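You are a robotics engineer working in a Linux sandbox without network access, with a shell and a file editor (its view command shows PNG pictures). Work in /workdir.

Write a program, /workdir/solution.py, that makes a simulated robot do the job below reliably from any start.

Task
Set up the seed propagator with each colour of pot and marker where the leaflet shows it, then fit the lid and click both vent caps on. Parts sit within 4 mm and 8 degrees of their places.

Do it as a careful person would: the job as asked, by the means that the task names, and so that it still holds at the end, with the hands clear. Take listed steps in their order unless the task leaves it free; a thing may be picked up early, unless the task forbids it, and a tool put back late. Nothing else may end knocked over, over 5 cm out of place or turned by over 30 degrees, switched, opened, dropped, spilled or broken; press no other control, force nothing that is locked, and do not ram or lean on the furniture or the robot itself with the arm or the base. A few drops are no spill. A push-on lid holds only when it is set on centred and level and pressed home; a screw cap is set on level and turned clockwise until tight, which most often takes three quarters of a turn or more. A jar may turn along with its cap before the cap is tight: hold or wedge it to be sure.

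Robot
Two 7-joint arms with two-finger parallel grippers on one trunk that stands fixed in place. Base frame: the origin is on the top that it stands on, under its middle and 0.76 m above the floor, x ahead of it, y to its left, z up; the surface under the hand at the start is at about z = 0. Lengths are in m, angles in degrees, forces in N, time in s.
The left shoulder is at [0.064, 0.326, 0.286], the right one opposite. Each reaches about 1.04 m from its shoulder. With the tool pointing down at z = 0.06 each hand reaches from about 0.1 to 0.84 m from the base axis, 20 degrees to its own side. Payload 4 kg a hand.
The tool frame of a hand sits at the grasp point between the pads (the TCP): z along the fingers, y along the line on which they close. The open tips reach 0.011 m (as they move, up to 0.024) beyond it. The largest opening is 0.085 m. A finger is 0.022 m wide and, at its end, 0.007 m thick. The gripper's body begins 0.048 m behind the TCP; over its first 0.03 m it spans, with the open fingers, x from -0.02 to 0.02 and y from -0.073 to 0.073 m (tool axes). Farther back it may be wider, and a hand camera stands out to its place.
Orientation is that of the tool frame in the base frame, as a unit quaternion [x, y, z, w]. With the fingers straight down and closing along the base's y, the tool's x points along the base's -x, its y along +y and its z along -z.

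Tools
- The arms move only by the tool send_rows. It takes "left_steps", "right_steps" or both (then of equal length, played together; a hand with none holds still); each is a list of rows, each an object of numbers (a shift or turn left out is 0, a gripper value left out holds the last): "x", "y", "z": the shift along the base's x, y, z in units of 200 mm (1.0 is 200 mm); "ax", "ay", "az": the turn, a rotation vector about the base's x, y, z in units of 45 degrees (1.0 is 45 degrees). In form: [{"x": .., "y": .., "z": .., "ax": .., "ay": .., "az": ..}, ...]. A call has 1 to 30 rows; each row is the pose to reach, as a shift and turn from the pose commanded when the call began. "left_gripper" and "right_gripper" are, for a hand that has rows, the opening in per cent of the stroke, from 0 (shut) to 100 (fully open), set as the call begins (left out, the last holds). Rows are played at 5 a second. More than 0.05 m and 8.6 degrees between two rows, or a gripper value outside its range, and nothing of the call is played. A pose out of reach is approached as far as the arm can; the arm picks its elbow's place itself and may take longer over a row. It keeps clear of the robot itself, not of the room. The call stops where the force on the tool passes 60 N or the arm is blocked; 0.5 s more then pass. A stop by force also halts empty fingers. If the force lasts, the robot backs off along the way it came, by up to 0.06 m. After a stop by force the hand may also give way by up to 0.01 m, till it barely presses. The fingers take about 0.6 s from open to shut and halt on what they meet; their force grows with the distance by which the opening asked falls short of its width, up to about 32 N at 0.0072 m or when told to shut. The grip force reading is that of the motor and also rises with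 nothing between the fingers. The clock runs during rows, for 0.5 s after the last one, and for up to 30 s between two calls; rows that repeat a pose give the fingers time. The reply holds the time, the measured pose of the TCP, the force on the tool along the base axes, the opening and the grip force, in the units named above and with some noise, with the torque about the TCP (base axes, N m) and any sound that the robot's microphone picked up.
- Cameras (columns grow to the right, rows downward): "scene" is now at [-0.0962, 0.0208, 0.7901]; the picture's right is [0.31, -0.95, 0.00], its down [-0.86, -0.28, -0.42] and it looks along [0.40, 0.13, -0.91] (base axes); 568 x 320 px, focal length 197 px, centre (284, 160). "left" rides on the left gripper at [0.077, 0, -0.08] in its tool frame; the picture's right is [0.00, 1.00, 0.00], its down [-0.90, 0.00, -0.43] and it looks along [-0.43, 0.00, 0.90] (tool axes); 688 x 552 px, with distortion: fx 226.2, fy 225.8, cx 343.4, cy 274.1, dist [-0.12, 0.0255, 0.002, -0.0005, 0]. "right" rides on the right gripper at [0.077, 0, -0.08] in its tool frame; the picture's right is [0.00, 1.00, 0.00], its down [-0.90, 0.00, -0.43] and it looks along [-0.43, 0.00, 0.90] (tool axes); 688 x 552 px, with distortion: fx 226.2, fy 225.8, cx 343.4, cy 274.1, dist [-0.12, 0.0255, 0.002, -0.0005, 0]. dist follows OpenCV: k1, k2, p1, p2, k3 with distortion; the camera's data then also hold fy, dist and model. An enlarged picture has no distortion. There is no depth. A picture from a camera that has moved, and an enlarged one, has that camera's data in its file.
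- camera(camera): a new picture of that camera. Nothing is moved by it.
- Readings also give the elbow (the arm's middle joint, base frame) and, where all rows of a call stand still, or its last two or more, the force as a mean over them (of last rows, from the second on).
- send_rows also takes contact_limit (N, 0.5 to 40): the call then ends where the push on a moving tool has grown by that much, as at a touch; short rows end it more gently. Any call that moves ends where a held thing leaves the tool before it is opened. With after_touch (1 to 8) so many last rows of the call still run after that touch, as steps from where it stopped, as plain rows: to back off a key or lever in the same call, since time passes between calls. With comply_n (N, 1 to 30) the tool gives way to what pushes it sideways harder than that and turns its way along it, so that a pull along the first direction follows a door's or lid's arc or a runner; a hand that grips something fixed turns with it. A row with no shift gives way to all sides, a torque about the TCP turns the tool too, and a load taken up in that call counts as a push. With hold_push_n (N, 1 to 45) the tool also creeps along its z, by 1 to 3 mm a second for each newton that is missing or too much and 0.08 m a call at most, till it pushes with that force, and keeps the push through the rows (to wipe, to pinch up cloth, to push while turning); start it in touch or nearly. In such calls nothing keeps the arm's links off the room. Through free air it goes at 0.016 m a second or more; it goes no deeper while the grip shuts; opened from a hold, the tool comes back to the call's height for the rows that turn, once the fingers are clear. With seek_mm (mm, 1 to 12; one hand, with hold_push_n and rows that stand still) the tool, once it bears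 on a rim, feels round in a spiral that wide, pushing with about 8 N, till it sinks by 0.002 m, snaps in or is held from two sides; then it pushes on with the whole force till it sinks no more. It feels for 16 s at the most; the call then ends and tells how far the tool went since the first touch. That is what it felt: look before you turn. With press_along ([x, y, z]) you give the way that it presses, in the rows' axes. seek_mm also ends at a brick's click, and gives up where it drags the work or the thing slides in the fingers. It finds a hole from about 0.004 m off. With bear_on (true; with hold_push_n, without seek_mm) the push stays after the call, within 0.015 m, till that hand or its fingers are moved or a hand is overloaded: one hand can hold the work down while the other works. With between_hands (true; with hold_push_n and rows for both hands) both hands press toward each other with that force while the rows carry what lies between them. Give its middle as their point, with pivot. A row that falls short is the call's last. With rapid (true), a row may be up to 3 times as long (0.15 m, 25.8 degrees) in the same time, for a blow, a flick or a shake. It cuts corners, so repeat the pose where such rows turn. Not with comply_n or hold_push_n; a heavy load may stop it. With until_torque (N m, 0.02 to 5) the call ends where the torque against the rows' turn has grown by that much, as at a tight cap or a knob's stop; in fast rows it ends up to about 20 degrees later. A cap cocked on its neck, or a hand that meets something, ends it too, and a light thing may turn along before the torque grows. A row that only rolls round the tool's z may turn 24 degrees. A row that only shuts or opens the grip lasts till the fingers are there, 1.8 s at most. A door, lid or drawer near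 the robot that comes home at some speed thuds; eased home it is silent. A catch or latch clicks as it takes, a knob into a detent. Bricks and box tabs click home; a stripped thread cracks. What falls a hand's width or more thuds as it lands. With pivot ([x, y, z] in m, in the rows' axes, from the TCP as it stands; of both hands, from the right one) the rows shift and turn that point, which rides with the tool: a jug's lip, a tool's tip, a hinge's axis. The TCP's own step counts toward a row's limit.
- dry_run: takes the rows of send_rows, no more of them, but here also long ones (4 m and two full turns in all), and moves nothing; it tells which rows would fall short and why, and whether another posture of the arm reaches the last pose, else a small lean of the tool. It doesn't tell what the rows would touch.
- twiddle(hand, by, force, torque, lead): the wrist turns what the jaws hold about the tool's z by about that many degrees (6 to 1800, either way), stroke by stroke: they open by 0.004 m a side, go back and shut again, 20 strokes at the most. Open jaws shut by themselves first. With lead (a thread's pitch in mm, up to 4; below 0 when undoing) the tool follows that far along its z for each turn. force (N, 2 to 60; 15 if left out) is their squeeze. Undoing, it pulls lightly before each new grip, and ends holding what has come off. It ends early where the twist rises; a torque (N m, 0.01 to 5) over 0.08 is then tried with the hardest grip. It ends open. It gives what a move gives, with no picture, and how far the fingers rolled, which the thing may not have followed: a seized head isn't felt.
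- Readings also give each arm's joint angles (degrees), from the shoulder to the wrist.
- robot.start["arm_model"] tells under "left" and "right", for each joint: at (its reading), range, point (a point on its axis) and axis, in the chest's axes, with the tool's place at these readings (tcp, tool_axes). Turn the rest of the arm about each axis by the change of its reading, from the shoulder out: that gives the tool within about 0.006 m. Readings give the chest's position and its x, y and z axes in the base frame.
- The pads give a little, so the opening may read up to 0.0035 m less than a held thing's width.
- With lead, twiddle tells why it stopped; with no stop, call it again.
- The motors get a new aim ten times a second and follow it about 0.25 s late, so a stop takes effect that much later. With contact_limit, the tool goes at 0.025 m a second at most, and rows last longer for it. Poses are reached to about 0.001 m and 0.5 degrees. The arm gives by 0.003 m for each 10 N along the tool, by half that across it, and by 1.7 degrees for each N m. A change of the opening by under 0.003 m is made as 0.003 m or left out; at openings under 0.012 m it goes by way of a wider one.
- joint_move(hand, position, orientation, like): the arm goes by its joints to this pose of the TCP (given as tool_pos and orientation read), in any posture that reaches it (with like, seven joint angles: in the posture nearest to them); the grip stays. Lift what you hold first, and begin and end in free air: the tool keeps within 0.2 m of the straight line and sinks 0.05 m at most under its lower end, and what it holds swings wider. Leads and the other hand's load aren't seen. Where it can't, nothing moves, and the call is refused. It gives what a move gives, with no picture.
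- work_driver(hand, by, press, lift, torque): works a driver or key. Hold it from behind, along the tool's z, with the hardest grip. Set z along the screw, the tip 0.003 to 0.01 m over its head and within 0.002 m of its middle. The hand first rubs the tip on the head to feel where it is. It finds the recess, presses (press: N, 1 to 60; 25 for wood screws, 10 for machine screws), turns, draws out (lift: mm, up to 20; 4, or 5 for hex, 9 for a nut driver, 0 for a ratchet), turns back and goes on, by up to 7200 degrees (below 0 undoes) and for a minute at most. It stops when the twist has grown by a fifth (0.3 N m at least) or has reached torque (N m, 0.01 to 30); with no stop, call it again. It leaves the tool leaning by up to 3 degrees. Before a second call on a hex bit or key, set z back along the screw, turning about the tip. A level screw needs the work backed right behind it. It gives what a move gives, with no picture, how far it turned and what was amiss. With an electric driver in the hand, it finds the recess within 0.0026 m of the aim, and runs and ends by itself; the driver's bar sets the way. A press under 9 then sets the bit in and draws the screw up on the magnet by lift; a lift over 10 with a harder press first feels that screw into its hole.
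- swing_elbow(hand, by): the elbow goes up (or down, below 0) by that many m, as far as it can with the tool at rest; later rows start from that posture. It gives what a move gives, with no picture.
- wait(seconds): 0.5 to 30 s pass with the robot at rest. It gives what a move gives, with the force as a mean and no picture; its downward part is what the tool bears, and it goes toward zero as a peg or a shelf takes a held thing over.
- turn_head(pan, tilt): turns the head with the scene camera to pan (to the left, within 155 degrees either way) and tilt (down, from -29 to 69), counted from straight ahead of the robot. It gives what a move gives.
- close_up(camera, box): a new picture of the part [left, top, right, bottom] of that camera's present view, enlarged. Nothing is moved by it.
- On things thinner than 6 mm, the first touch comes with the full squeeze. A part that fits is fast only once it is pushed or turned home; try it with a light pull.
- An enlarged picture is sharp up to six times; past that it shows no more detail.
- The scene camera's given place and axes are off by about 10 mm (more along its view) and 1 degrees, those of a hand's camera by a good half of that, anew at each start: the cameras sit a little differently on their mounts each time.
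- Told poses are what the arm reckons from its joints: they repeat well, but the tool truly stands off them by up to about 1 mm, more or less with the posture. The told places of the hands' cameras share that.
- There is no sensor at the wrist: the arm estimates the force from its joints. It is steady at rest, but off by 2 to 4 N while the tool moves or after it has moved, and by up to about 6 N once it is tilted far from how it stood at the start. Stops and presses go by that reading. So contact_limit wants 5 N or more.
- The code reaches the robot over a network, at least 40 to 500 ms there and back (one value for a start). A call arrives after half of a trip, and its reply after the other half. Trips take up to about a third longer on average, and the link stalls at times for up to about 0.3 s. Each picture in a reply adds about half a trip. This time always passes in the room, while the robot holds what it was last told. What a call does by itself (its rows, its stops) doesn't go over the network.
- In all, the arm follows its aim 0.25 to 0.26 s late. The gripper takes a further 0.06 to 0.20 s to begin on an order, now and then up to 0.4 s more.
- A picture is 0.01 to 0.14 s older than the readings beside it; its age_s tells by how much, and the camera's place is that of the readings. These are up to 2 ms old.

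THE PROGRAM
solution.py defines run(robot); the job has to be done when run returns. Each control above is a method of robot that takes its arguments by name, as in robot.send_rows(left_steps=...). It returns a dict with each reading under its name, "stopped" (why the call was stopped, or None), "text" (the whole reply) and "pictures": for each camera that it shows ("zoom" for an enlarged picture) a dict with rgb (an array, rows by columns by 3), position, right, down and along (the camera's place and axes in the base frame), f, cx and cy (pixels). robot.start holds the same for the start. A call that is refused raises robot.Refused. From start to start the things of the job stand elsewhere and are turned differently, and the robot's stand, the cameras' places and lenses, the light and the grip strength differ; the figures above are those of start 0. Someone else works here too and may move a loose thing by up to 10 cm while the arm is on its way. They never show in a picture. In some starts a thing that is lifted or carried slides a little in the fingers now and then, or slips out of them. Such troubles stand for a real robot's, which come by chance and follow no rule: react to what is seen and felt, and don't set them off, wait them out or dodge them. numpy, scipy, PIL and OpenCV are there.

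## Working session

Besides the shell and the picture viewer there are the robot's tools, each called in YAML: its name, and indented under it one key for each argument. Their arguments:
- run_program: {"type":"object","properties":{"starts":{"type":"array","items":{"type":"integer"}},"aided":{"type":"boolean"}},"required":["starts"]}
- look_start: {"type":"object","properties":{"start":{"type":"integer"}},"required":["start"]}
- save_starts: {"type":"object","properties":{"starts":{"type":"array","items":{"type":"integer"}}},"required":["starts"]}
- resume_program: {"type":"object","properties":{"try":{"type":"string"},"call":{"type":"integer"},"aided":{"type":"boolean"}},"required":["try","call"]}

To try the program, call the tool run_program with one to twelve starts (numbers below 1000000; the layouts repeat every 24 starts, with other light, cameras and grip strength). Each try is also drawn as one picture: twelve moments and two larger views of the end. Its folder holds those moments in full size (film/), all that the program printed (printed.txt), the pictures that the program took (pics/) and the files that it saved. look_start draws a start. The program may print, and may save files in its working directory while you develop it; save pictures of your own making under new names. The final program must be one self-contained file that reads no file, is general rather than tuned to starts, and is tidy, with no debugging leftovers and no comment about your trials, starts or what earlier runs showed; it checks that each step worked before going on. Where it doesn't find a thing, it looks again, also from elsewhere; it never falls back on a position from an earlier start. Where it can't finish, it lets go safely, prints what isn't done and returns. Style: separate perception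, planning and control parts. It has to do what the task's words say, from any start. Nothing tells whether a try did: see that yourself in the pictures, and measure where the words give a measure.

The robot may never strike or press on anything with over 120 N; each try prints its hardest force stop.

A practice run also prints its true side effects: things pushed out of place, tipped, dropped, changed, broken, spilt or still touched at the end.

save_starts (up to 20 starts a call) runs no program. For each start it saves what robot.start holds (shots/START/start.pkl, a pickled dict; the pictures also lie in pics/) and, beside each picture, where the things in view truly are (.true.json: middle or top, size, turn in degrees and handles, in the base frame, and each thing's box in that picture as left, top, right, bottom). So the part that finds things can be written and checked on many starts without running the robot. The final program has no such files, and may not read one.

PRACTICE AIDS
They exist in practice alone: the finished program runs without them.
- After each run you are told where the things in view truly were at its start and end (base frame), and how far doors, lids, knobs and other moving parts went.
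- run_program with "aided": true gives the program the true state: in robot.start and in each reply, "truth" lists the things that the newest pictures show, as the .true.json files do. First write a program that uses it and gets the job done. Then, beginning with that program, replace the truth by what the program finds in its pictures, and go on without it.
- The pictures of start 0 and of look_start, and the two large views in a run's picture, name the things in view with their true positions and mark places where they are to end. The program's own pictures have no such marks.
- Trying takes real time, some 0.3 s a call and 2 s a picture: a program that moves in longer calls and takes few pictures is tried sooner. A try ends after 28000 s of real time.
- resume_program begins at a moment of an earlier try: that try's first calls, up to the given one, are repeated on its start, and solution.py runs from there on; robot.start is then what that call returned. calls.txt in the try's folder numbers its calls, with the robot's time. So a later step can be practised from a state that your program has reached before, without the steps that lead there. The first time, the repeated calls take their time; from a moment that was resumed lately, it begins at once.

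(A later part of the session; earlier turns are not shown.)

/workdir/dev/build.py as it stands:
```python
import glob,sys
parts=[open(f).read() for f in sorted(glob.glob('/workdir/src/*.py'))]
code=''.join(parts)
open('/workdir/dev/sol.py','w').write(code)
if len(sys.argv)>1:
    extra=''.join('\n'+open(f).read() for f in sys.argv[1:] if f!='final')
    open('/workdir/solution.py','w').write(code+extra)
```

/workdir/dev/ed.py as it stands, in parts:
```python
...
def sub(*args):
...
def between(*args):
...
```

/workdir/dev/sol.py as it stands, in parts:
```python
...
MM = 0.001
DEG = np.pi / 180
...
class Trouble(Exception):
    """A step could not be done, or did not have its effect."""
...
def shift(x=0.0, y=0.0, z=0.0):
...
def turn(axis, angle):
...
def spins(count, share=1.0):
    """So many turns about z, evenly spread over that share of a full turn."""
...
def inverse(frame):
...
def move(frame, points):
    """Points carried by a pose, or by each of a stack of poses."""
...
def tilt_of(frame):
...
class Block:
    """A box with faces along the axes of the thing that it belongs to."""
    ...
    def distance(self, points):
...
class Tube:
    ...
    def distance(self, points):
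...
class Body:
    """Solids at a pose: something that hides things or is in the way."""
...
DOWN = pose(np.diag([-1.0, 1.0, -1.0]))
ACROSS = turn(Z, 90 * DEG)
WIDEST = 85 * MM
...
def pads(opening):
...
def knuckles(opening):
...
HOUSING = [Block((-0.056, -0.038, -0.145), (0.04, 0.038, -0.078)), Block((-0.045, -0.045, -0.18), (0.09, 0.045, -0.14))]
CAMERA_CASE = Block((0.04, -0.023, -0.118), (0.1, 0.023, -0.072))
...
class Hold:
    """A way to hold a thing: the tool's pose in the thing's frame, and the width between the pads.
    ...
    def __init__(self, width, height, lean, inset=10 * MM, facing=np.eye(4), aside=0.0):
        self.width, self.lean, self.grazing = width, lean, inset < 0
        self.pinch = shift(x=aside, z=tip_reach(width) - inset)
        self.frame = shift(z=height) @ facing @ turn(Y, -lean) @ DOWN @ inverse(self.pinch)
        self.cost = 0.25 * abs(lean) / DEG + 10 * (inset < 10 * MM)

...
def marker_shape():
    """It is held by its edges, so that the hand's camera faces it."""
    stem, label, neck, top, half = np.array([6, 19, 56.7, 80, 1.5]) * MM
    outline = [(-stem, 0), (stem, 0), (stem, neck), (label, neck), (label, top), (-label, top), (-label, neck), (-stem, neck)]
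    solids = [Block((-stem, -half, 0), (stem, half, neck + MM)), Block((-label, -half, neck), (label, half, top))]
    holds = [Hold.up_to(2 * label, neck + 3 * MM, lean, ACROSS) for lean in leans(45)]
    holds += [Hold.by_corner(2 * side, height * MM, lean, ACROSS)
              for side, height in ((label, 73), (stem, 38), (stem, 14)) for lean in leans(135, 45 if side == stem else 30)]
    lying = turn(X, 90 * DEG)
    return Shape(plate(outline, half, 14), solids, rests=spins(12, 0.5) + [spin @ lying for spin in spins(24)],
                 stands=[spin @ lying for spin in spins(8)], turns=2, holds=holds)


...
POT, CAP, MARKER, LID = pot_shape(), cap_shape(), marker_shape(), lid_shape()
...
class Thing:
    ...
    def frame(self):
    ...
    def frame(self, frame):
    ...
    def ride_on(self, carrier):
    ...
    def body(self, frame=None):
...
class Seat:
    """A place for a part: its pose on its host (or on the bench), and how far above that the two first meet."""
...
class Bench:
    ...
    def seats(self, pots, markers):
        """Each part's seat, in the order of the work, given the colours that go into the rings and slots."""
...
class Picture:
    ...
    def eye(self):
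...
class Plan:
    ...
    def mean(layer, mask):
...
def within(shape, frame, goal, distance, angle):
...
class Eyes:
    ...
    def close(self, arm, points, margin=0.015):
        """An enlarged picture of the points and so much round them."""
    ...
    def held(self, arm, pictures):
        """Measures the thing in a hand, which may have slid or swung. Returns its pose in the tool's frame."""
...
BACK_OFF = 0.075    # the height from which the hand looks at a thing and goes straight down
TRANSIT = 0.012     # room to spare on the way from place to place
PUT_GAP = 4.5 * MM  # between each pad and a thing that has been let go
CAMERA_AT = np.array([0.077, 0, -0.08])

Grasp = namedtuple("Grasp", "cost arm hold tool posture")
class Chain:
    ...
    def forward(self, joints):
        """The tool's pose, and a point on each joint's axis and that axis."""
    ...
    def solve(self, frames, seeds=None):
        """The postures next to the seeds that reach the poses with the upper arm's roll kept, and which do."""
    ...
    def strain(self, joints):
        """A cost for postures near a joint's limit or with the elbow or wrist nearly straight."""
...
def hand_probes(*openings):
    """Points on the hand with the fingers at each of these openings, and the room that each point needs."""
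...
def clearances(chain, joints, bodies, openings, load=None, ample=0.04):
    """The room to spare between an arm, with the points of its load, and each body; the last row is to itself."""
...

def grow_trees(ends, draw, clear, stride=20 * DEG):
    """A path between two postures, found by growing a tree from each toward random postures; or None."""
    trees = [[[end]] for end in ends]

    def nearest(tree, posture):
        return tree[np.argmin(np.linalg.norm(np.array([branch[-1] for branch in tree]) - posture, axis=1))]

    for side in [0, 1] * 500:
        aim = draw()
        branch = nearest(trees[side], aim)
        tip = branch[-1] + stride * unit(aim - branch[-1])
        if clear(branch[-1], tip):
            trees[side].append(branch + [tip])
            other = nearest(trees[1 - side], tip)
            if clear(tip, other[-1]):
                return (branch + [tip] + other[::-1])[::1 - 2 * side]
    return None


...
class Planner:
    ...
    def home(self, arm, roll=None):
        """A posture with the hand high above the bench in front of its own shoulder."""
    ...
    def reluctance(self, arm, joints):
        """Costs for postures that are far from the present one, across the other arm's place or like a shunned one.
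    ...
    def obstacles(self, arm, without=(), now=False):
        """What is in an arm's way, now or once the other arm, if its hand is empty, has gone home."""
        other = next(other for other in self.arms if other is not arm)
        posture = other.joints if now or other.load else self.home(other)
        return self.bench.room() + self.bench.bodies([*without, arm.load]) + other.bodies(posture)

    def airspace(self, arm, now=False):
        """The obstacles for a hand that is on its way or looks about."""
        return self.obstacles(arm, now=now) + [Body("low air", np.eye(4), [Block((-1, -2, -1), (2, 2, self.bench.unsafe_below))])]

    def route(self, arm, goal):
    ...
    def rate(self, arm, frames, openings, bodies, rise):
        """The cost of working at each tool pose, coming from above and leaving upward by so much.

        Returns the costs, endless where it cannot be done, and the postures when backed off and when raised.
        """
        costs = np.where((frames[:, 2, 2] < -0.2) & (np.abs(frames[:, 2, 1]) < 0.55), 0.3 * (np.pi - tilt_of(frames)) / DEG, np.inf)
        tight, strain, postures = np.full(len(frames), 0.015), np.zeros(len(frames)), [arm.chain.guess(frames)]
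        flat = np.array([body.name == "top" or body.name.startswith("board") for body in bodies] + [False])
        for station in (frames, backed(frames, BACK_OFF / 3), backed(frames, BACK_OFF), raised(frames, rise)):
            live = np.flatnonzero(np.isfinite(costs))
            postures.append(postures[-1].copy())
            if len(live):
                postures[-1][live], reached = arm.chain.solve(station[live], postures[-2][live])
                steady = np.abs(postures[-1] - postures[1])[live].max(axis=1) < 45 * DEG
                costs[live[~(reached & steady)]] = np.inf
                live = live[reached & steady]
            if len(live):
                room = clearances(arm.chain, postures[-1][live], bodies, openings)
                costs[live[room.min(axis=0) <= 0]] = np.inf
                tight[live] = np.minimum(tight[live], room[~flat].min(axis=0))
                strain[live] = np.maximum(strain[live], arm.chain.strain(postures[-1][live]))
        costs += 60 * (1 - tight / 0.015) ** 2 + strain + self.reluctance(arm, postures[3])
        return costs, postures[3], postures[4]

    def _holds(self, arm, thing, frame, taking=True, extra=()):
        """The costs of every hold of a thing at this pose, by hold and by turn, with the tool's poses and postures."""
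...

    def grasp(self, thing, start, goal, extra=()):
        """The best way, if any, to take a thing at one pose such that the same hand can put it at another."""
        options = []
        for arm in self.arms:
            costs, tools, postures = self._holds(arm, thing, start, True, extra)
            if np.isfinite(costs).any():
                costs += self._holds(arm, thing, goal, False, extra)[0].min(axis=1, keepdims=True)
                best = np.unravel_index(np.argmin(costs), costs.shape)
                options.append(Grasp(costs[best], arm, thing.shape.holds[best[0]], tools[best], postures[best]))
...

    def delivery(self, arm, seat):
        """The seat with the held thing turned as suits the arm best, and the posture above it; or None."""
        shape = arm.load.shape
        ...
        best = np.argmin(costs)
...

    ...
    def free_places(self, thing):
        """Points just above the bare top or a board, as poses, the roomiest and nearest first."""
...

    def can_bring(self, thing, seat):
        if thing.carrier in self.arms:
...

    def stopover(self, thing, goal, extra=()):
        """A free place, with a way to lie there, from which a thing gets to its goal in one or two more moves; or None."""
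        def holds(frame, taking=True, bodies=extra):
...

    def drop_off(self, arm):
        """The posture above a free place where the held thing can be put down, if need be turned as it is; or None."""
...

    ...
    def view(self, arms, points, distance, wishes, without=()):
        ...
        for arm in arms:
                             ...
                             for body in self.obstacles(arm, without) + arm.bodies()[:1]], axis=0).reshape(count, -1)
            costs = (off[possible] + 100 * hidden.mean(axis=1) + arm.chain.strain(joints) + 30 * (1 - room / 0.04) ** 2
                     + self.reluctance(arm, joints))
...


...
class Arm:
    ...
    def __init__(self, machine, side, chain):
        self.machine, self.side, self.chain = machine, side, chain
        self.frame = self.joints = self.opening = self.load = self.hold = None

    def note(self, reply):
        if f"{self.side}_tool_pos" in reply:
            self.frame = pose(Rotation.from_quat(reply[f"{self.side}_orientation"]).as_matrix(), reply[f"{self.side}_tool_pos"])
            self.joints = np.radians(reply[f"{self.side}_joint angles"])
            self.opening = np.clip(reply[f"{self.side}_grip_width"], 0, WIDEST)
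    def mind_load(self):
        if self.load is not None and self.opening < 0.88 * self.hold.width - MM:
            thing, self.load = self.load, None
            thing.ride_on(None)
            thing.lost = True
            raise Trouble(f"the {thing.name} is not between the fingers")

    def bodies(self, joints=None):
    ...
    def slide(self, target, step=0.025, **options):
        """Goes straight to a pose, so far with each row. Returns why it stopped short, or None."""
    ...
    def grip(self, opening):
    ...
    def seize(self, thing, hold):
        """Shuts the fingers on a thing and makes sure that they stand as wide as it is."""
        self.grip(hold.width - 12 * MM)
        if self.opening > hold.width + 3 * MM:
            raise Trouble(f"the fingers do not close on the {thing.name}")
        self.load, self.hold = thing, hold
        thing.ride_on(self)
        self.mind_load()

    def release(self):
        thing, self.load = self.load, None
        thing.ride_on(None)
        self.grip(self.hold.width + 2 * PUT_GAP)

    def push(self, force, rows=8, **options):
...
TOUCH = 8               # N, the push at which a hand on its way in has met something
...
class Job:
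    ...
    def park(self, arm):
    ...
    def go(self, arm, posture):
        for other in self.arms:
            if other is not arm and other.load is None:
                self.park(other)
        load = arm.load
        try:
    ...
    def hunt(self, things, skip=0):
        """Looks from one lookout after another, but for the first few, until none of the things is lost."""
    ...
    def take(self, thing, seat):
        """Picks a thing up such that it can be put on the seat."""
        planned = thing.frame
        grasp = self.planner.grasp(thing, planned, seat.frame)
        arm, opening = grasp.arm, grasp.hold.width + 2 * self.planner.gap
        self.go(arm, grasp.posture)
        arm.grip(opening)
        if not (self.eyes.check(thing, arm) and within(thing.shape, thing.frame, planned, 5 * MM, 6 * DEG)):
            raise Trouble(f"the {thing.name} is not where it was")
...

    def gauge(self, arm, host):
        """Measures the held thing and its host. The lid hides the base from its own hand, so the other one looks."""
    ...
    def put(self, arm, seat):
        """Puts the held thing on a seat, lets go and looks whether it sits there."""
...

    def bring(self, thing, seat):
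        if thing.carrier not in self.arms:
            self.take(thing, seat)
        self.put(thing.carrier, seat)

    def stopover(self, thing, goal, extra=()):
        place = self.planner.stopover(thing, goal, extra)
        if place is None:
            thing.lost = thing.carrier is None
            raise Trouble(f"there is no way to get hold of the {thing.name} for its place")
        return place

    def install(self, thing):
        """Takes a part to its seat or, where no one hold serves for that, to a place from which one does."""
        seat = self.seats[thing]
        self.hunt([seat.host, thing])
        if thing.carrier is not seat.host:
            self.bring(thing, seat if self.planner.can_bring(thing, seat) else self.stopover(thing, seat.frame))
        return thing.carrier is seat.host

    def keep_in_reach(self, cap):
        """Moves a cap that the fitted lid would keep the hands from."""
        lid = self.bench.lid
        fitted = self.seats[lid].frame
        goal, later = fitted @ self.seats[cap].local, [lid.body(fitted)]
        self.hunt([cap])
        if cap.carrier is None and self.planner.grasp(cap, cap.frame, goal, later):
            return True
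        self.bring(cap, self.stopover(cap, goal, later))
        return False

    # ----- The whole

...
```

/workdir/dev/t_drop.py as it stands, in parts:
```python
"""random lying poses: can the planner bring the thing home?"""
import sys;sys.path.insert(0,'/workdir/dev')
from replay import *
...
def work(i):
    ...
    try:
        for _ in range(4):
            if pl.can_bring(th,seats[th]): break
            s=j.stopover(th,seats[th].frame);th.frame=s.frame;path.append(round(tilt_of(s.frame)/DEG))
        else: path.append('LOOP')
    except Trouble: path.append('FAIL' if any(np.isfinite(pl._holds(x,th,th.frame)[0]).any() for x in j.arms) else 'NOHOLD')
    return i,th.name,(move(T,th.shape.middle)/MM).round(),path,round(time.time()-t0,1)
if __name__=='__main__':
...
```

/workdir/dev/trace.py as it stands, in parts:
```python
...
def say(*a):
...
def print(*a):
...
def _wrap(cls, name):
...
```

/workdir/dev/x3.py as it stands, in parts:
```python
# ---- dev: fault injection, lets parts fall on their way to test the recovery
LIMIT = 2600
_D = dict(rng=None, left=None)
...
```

```bash
cd /workdir; cp -r src /tmp/src_before_handover; cat > /tmp/e.py <<'E'
import sys;sys.path.insert(0,'/workdir/dev')
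from ed import *
sub('''CAMERA_AT = np.array''','''DETOUR = 70         # the cost of passing a thing from hand to hand, in the units of all other costs
CAMERA_AT = np.array''',
'''        other = next(other for other in self.arms if other is not arm)
        posture = other.joints if now or other.load else self.home(other)
        return self.bench.room() + self.bench.bodies([*without, arm.load]) + other.bodies(posture)''',
'''        other = arm.other
        posture = other.joints if now or other.load not in (None, *without) else self.home(other)
        return self.bench.room() + self.bench.bodies([*without, arm.load]) + other.bodies(posture)''',
'''        """What is in an arm's way, now or once the other arm, if its hand is empty, has gone home."""''',
'''        """What is in an arm's way, now or once the other arm has gone home, as it will unless it holds something else."""''',
'''    def airspace(self, arm, now=False):
        """The obstacles for a hand that is on its way or looks about."""
        return self.obstacles(arm, now=now) + [Body("low air", np.eye(4), [Block((-1, -2, -1), (2, 2, self.bench.unsafe_below))])]
''','''    def airspace(self, arm, without=(), now=False):
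        """The obstacles for a hand that is on its way or looks about."""
        low_air = Body("low air", np.eye(4), [Block((-1, -2, -1), (2, 2, self.bench.unsafe_below))])
        return self.obstacles(arm, without, now) + [low_air]
''')
between('''    def grasp(self, thing, start, goal, extra=()):''','''    def delivery(self''','''    def grasp(self, thing, start, goal, extra=(), direct=False):
        """The best way, if any, to take a thing at one pose such that it can be put at another.

        Unless the way has to be direct, the thing may change hands in between.
        """
        onward = {arm: self._holds(arm, thing, goal, False, extra)[0].min(axis=1) for arm in self.arms}
        options = []
        for arm in self.arms:
            costs, tools, postures = self._holds(arm, thing, start, True, extra)
            for index, hold in enumerate(thing.shape.holds):
                spin, rest = np.argmin(costs[index]), onward[arm][index]
                if np.isfinite(costs[index, spin]) and rest > DETOUR and not direct:
                    receptions = self.receptions(thing.shape, inverse(hold.frame), hold.width, onward[arm.other])
                    rest = min([rest] + [DETOUR + reception[0] for reception in receptions])
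                options.append(Grasp(costs[index, spin] + rest, arm, hold, tools[index, spin], postures[index, spin]))
        return min((option for option in options if np.isfinite(option.cost)), key=lambda option: option.cost, default=None)

    def receptions(self, shape, local, width, costs):
        """The ways to take over a thing that sits so in the other hand, given the cost of each hold; the best first.

        Each is a cost, a hold and the taking tool's pose in the frame of the giving one.
        """
        wide, options = width + 2 * PUT_GAP, []
        giver = Body("hand", np.eye(4), pads(width) + pads(wide) + knuckles(wide) + HOUSING + [CAMERA_CASE])
        for cost, hold in zip(costs, shape.holds):
            if np.isfinite(cost) and not hold.grazing:
                probes, needs = hand_probes(hold.width, hold.width + 2 * self.gap)
                tools = local @ np.array(shape.turns) @ hold.frame
                rooms = (giver.distance(move(tools, probes)) - needs).min(axis=1)
                options += [(cost + crowding(room), hold, tool) for room, tool in zip(rooms, tools) if room > 3 * MM]
        return sorted(options, key=lambda option: option[0])

    def dock(self, arm, tools, thing):
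        """The cost of sliding along the tool to each pose in mid air, and the postures there and when backed off."""
        near, reached = arm.chain.solve(tools)
        far, fine = arm.chain.solve(tools @ shift(z=-BACK_OFF), near)
        live, costs = reached & fine & (np.abs(far - near).max(axis=1) < 30 * DEG), np.zeros(len(tools))
        bodies = [body for body in self.airspace(arm, [thing]) if not body.name.startswith(arm.other.side + " hand")]
        for joints in (near, far):
            if live.any():
                room = clearances(arm.chain, joints[live], bodies, [WIDEST]).min(axis=0)
                costs[live] += np.where(room > TRANSIT, crowding(room, 0.04) + arm.chain.strain(joints[live]), np.inf) / 2
        return np.where(live, costs + self.reluctance(arm, near), np.inf), near, far

    def handover(self, giver, goal):
        """The posture in which a hand holds out its load, and how the other one takes it for the goal; or None."""
        thing, taker, options = giver.load, giver.other, []
        tools = np.array([shift(0.3, y, 0.25) @ spin @ turn(Y, lean) @ DOWN @ roll
                          for y in (-0.12, 0.12) for spin in spins(8) for lean in (0.4, 0.9, 1.4) for roll in spins(12)])
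        offered, postures, _ = self.dock(giver, tools, thing)
        tools, postures, offered = (column[np.isfinite(offered)] for column in (tools, postures, offered))
        onward = self._holds(taker, thing, goal, taking=False)[0].min(axis=1)
        for cost, hold, local in self.receptions(thing.shape, thing.local, giver.opening, onward)[:8] if len(tools) else ():
            costs, near, far = self.dock(taker, tools @ local, thing)
            costs += cost + offered
            options += [(costs[index], hold, inverse(thing.local) @ local, index, near[index], far[index])
                        for index in np.flatnonzero(np.isfinite(costs))]
        for cost, hold, tool, index, near, far in sorted(options, key=lambda option: option[0])[:50]:
            if clearances(taker.chain, np.array([near, far]), giver.bodies(postures[index])[:-2], [WIDEST]).min() > 0.03:
                return postures[index], Grasp(cost, taker, hold, tool, far)
        return None

''')
between('''    def can_bring(self, thing, seat):''','''    def drop_off(self''','''    def stopover(self, thing, goal, extra):
        """A free place to which a thing can be brought and from which it gets to its goal past the extra bodies; or None."""
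        places = (Seat(None, spot @ thing.shape.stands[0]) for spot in itertools.islice(self.free_places(thing), 18))
        return next((place for place in places if self.grasp(thing, place.frame, goal, extra, direct=True)
                     and (thing.carrier is not None or self.grasp(thing, thing.frame, place.frame))), None)

''')
sub('''def grow_trees(''','''def crowding(room, ample=0.015):
    """The cost of having only so much room to spare."""
    return 60 * (1 - np.minimum(room / ample, 1)) ** 2


def grow_trees(''',
'costs += 60 * (1 - tight / 0.015) ** 2 + strain','costs += crowding(tight) + strain',
'30 * (1 - room / 0.04) ** 2','crowding(room, 0.04) / 2')
# control
sub('''        self.frame = self.joints = self.opening = self.load = self.hold = None
''','''        self.frame = self.joints = self.opening = self.load = self.hold = None

    @property
    def other(self):
        return next(arm for arm in self.machine.arms if arm is not self)
''',
'''        if self.load is not None and self.opening < 0.88 * self.hold.width - MM:
            thing, self.load = self.load, None
            thing.ride_on(None)
            thing.lost = True
            raise Trouble(f"the {thing.name} is not between the fingers")
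''','''        if self.load is not None and self.opening < self.hold.narrowest:
            thing, self.load = self.load, None
            thing.ride_on(None)
            thing.lost = True
            raise Trouble(f"the {thing.name} has slipped from the fingers")
''',
'''        if self.opening > hold.width + 3 * MM:
            raise Trouble(f"the fingers do not close on the {thing.name}")
        self.load, self.hold = thing, hold
        thing.ride_on(self)
        self.mind_load()

    def release(self):
        thing, self.load = self.load, None
        thing.ride_on(None)
        self.grip(self.hold.width + 2 * PUT_GAP)
''','''        if not hold.narrowest < self.opening < hold.width + 3 * MM:
            raise Trouble(f"the fingers do not close on the {thing.name}")
        self.load, self.hold, self.other.load = thing, hold, None
        thing.ride_on(self)

    def release(self):
        if self.load is not None:
            self.load.ride_on(None)
        self.load = None
        self.grip(self.hold.width + 2 * PUT_GAP)
''',
'''        self.width, self.lean, self.grazing = width, lean, inset < 0
''','''        self.width, self.narrowest, self.lean, self.grazing = width, 0.88 * width - MM, lean, inset < 0
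''')
# job
sub('''        for other in self.arms:
            if other is not arm and other.load is None:
                self.park(other)
        load = arm.load''','''        if arm.other.load is None:
            self.park(arm.other)
        load = arm.load''',
'''        grasp = self.planner.grasp(thing, planned, seat.frame)
        arm, opening''','''        grasp = self.planner.grasp(thing, planned, seat.frame)
        if grasp is None:
            thing.lost = True
            raise Trouble(f"there is no way to get hold of the {thing.name} for its place")
        arm, opening''',
'''    def gauge(self, arm, host):''','''    def hand_over(self, giver, seat):
        """Passes the held thing to the other hand, which takes it such that it can be put on the seat."""
        thing = giver.load
        self.gauge(giver, None)
        plan = self.planner.handover(giver, seat.frame)
        if plan is None:
            raise Trouble(f"the {thing.name} cannot be put in its place as it is held")
        posture, grasp = plan
        taker, opening, planned = grasp.arm, grasp.hold.width + 2 * self.planner.gap, thing.local
        self.go(giver, posture)
        self.go(taker, grasp.posture)
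        taker.grip(opening)
        away = taker.frame
        try:
            for distances in ([BACK_OFF, 0.03], [0], [0]):
                thing.local = self.eyes.held(giver, [self.eyes.close(taker, thing.corners)])
                if not within(thing.shape, thing.local, planned, 6 * MM, 8 * DEG):
                    raise Trouble(f"the {thing.name} has moved in the fingers")
                if any(taker.slide(thing.frame @ grasp.tool @ shift(z=-far), contact_limit=TOUCH) for far in distances):
                    raise Trouble(f"the fingers met something on the way to the {thing.name}")
            taker.seize(thing, grasp.hold)
        except Trouble:
            taker.grip(opening)
            taker.slide(away)
            raise
        giver.release()
        giver.slide(giver.frame @ shift(z=-BACK_OFF))

    def gauge(self, arm, host):''')
between('''    def bring(self, thing, seat):''','''    # ----- The whole''','''    def bring(self, thing, seat):
        if thing.carrier not in self.arms:
            self.take(thing, seat)
        if self.planner.delivery(thing.carrier, seat) is None:
            self.hand_over(thing.carrier, seat)
        self.put(thing.carrier, seat)

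    def install(self, thing):
        seat = self.seats[thing]
        self.hunt([seat.host, thing])
        if thing.carrier is not seat.host:
            self.bring(thing, seat)
        return True

    def keep_in_reach(self, cap):
        """Moves a cap that the fitted lid would keep the hands from."""
        lid = self.bench.lid
        fitted = self.seats[lid].frame
        goal, later = fitted @ self.seats[cap].local, [lid.body(fitted)]
        self.hunt([cap])
        if cap.carrier is None and self.planner.grasp(cap, cap.frame, goal, later):
            return True
        place = self.planner.stopover(cap, goal, later)
        if place is None:
            raise Trouble(f"there is no free place for the {cap.name}")
        self.bring(cap, place)
        return False

''')
sub('dev/t_drop.py','''    try:
        for _ in range(4):
            if pl.can_bring(th,seats[th]): break
            s=j.stopover(th,seats[th].frame);th.frame=s.frame;path.append(round(tilt_of(s.frame)/DEG))
        else: path.append('LOOP')
    except Trouble: path.append('FAIL' if any(np.isfinite(pl._holds(x,th,th.frame)[0]).any() for x in j.arms) else 'NOHOLD')''',
'''    g=pl.grasp(th,th.frame,seats[th].frame)
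    if g is None: path.append('FAIL' if any(np.isfinite(pl._holds(x,th,th.frame)[0]).any() for x in j.arms) else 'NOHOLD')
    else:
        a=g.arm;a.joints=g.posture;a.frame=g.tool;a.opening=g.hold.width;a.load=th;a.hold=g.hold;th.ride_on(a);a.frame=a.chain.forward(a.joints[None])[0][0]
        if pl.delivery(a,seats[th]) is None:
            h=pl.handover(a,seats[th].frame);path.append('HANDFAIL' if h is None else 1)
            if h and len(sys.argv)>3: print(i,a.side,round(g.hold.width/MM),round(g.hold.lean/DEG),'->',round(h[1].hold.lean/DEG),round(h[1].cost),np.degrees(h[0]).round(),np.degrees(h[1].posture).round())''')
E
python3 /tmp/e.py; python3 dev/build.py; for k in marker pot cap; do python3 dev/t_drop.py $k 24 v | tail -7; done
```

```text
14 left 12 90 -> 0 33 [  21.   11.    0.  110.  -22.   70. -116.] [  2.  39.   0. 123. -73.  84. 142.]
16 left 12 75 -> 0 15 [  39.   -9.    0.  131.   -4.   35. -141.] [ 15.  13.   0. 122. -68.  63. -38.]
18 right 12 -60 -> 30 47 [ 21.  11.   0. 110. -22.  70.  64.] [  3.  35.   0. 120. -72.  86. -44.]
20 left 12 -90 -> 0 33 [ 21.  11.   0. 111. -22.  70.  64.] [  3.  39.   0. 123. -73.  84. -38.]
22 left 12 90 -> 0 16 [  21.   11.    0.  110.  -22.   70. -116.] [  2.  39.   0. 123. -73.  84. 142.]
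[(3, 'F')]
Counter({'[1]': 22, "['FAIL']": 1, '[]': 1}) time 0.7416666666666667 1.0
9 left 51 -90 -> 0 38 [ 21.  11.   0. 110. -22.  70.  64.] [   9.   38.    0.  123.  -79.   82. -128.]
13 left 51 -90 -> 0 29 [ 76.  14.   0. 130. -67. -26.  75.] [-21.   3.   0. 123. -43.  81.  73.]
15 left 51 -90 -> 0 37 [ -8.   9.   0. 137. -60.  63. 141.] [ 37.   3.   0. 114. -43.  46. -11.]
20 right 51 -90 -> 0 30 [ 21.  11.   0. 110. -22.  70.  64.] [   9.   38.    0.  124.  -79.   82. -128.]
23 left 51 -90 -> 0 33 [ 76.  14.   0. 130. -67. -26.  74.] [-21.   3.   0. 123. -43.  81.  73.]
[(0, 'F'), (11, 'N'), (21, 'F')]
Counter({'[1]': 16, '[]': 5, "['FAIL']": 2, "['NOHOLD']": 1}) time 1.5791666666666664 2.6
10 right 38 -150 -> 30 112 [ -8.   9.   0. 137. -60.  63. 171.] [  6.  49.   0. 130. -83.  89. 115.]
12 right 38 -150 -> 30 104 [ -8.   9.   0. 137. -60.  63.  81.] [   5.   48.    0.  134.  -88.   87. -137.]
14 right 38 180 -> -15 101 [-22.  38.   0. 142. -68.  80.  30.] [  6.  52.   0. 128. -83.  92. -59.]
16 left 38 -165 -> 0 103 [-22.  38.   0. 142. -68.  80. 120.] [   6.   52.    0.  128.  -83.   92. -149.]
21 left 38 -165 -> 0 104 [-22.  38.   0. 142. -68.  80. 120.] [   6.   52.    0.  128.  -83.   92. -149.]
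[(2, 'H'), (3, 'H'), (4, 'H'), (7, 'N'), (11, 'H'), (17, 'N'), (18, 'H'), (19, 'N'), (22, 'H'), (23, 'H')]
Counter({'[1]': 14, "['HANDFAIL']": 7, "['NOHOLD']": 3}) time 1.054166666666667 1.3
```

```bash
cd /workdir; cat > /tmp/e.py <<'E'
import sys;sys.path.insert(0,'/workdir/dev')
from ed import *
between('''    def grasp(self, thing, start, goal, extra=(), direct=False):''','''    def dock(self''','''    def onward(self, thing, goal, extra, changes):
        """For each arm, the cost of putting a thing at a pose from each hold, with at most so many changes of hands."""
        costs = {arm: self._holds(arm, thing, goal, False, extra)[0].min(axis=1) for arm in self.arms}
        for _ in range(changes):
            costs = {arm: np.minimum(costs[arm], DETOUR + (pairings(thing.shape) + costs[arm.other]).min(axis=1))
                     for arm in self.arms}
        return costs

    def grasp(self, thing, start, goal, extra=()):
        """The best way, if any, to take a thing at one pose such that it can be put at another."""
        options = []
        for arm, onward in self.onward(thing, goal, extra, changes=2).items():
            costs, tools, postures = self._holds(arm, thing, start, True, extra)
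            costs += onward[:, None]
            best = np.unravel_index(np.argmin(costs), costs.shape)
            options.append(Grasp(costs[best], arm, thing.shape.holds[best[0]], tools[best], postures[best]))
        return min((option for option in options if np.isfinite(option.cost)), key=lambda option: option.cost, default=None)

''')
between('''    def handover(self, giver, goal):''','''    def delivery(self''','''    def handover(self, giver, goal):
        """The posture in which a hand holds out its load, and how the other one takes it for the goal; or None.

        The taking tool's pose is given in the thing's frame.
        """
        thing, taker, options = giver.load, giver.other, []
        shape, ways = thing.shape, [spin @ turn(Y, lean * DEG) @ DOWN for spin in spins(8) for lean in (25, 55, 85)]
        tools = np.array([shift(*spot) @ way @ roll for spot in MEETING_SPOTS for way in ways for roll in spins(12)])
        offered, postures, _ = self.dock(giver, tools, thing)
        tools, postures, offered = (column[np.isfinite(offered)] for column in (tools, postures, offered))
        takings = receptions(shape, thing.local, giver.opening) + self.onward(thing, goal, (), changes=1)[taker][:, None]
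        for flat in np.argsort(takings, axis=None)[:min(np.isfinite(takings).sum(), 12)]:
            hold, spin = shape.holds[flat // len(shape.turns)], shape.turns[flat % len(shape.turns)]
            costs, near, far = self.dock(taker, tools @ thing.local @ spin @ hold.frame, thing)
            costs += takings.flat[flat] + offered
            options += [(Grasp(costs[index], taker, hold, spin @ hold.frame, far[index]), near[index], postures[index])
                        for index in np.flatnonzero(np.isfinite(costs))]
        for grasp, near, posture in sorted(options, key=lambda option: option[0].cost)[:50]:
            if clearances(taker.chain, np.array([near, grasp.posture]), giver.bodies(posture)[:-2], [WIDEST]).min() > 0.02:
                return posture, grasp
        return None

''')
sub('''def grow_trees(''','''def receptions(shape, local, width):
    """The cost, by hold and by turn, of taking over a thing that sits so in the other hand."""
    wide, costs = width + 2 * PUT_GAP, np.full((len(shape.holds), len(shape.turns)), np.inf)
    giver = Body("hand", np.eye(4), pads(width) + pads(wide) + knuckles(wide) + HOUSING + [CAMERA_CASE])
    for index, hold in enumerate(shape.holds):
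        if not hold.grazing:
            probes, needs = hand_probes(hold.width, hold.width + 2 * PUT_GAP)
            room = (giver.distance(move(local @ np.array(shape.turns) @ hold.frame, probes), 0.02) - needs).min(axis=1)
            costs[index] = np.where(room > 3 * MM, crowding(room, 0.01), np.inf)
    return costs


@lru_cache
def pairings(shape):
    """The cost of passing a thing from each of its holds to each other one."""
    return np.array([receptions(shape, inverse(hold.frame), hold.width).min(axis=1) for hold in shape.holds])


def grow_trees(''',
'''CAMERA_AT = np.array''','''MEETING_SPOTS = [(0.38, 0, 0.25), (0.3, 0.12, 0.25), (0.3, -0.12, 0.25)]
CAMERA_AT = np.array''',
'self.grasp(thing, place.frame, goal, extra, direct=True)','self.grasp(thing, place.frame, goal, extra)',
'''    lying = turn(X, 90 * DEG)
''','''    holds += [Hold(2 * stem, 25 * MM, lean * DEG, facing=ACROSS) for lean in (-90, 90, 180)]
    lying = turn(X, 90 * DEG)
''',
'''        if self.planner.delivery(thing.carrier, seat) is None:
            self.hand_over(thing.carrier, seat)
''','''        for _ in range(2):
            if self.planner.delivery(thing.carrier, seat) is None:
                self.hand_over(thing.carrier, seat)
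''','grasp.hold.width + 2 * self.planner.gap, thing.local','grasp.hold.width + 2 * PUT_GAP, thing.local')
sub('dev/t_drop.py','''        if pl.delivery(a,seats[th]) is None:
            h=pl.handover(a,seats[th].frame);path.append('HANDFAIL' if h is None else 1)
            if h and len(sys.argv)>3: print(i,a.side,round(g.hold.width/MM),round(g.hold.lean/DEG),'->',round(h[1].hold.lean/DEG),round(h[1].cost),np.degrees(h[0]).round(),np.degrees(h[1].posture).round())''',
'''        while pl.delivery(a,seats[th]) is None and len(path)<3:
            h=pl.handover(a,seats[th].frame);path.append('HANDFAIL' if h is None else 1)
            if h is None: break
            if len(sys.argv)>3: print(i,a.side,round(a.hold.width/MM),round(a.hold.lean/DEG),'->',round(h[1].hold.width/MM),round(h[1].hold.lean/DEG),round(h[1].cost),np.degrees(h[0]).round(),np.degrees(h[1].posture).round())
            a.load=None;a.joints=pl.home(a);g=h[1];a=g.arm;a.joints=g.posture;a.frame=a.chain.forward(a.joints[None])[0][0];a.opening=g.hold.width;a.load=th;a.hold=g.hold;th.carrier=a;th.local=inverse(g.tool)''')
E
python3 /tmp/e.py; python3 dev/build.py; python3 -c "
import sys,time;sys.path.insert(0,'dev')
from sol import *
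for s in (POT,CAP,MARKER,LID):
    t=time.time();p=pairings(s);print(p.shape,np.isfinite(p).mean().round(2),round(time.time()-t,1))
"; for k in marker pot cap; do python3 dev/t_drop.py $k 24 v | tail -6; done
```

```text
(25, 25) 0.34 2.5
(17, 17) 0.48 1.1
(54, 54) 0.09 0.2
(7, 7) 0.0 0.0
17 left 12 -90 -> 38 15 45 [ 13.  20.   0. 124. -77.  55. 136.] [ -3.   9.   0. 117. -54.  70. -60.]
19 left 12 -60 -> 38 15 59 [ 77.  15.   0. 133. -58. -31.  34.] [ 14.   8.   0.  91. -17.  91. -58.]
21 left 12 90 -> 38 15 33 [  4.  44.   0. 131. -93.  85.  -5.] [ 49.  24.   0.  60.   7. 103.  42.]
23 left 12 -90 -> 38 15 43 [ 13.  20.   0. 124. -77.  55. 136.] [ -6.   7.   0. 114. -52.  74. -62.]
[]
Counter({'[1]': 22, '[1, 1]': 1, '[]': 1}) time 1.0250000000000001 1.5
15 left 51 -90 -> 56 0 18 [ 13.  20.   0. 124. -77.  55. 136.] [ 14.   6.   0. 108. -39.  63.   3.]
21 left 56 -75 -> 51 135 99 [  19.   12.    0.  110.  -24.   71. -144.] [ 10.  28.   0. 135. -90.  73.  33.]
21 right 51 135 -> 56 0 37 [ 39.  18.   0. 127. -99.  40. -73.] [ -26.   47.    0.  111.  -44.  101. -130.]
23 left 56 -90 -> 56 0 35 [ 60.  15.   0. 106.  29.  50.  13.] [-10.  49.   0. 129. -80.  90. -66.]
[(11, 'N')]
Counter({'[1]': 16, '[]': 5, '[1, 1]': 2, "['NOHOLD']": 1}) time 1.7375 5.0
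13 right 38 -150 -> 38 0 67 [ 13.  20.   0. 124. -77.  55. 136.] [-16.  56.   0. 127. -73.  94. -87.]
15 right 38 -165 -> 38 30 106 [  13.   20.    0.  124.  -77.   55. -164.] [-16.  54.   0. 124. -71.  93. 145.]
20 right 38 -150 -> 38 0 82 [-10.  12.   0. 138. -62.  65. 117.] [   7.   60.    0.  124.  -82.   98. -111.]
22 right 38 180 -> 38 0 63 [  4.  44.   0. 131. -93.  85. -35.] [-16.  55.   0. 127. -74.  94.  62.]
[(7, 'N'), (17, 'N'), (19, 'N')]
Counter({'[1]': 21, "['NOHOLD']": 3}) time 1.55 2.8
```

```bash
cd /workdir; sed -i 's/^LIMIT = 2600/LIMIT = 2000/' dev/x3.py; cat >> dev/trace.py <<'E'
@_wrap(Planner, 'handover')
def _(o, s, giver, goal):
    r = o(s, giver, goal); say('HANDOVER', giver.load.name, 'from', giver.side, r and f"to w{r[1].hold.width / MM:.0f} l{r[1].hold.lean / DEG:.0f} cost {r[1].cost:.0f}"); return r
E
python3 dev/build.py dev/trace.py dev/x3.py; python3 -c "import ast;ast.parse(open('solution.py').read())"; python3 -m pyflakes solution.py 2>&1 | head
```

```text
python3.13: No module named pyflakes
```

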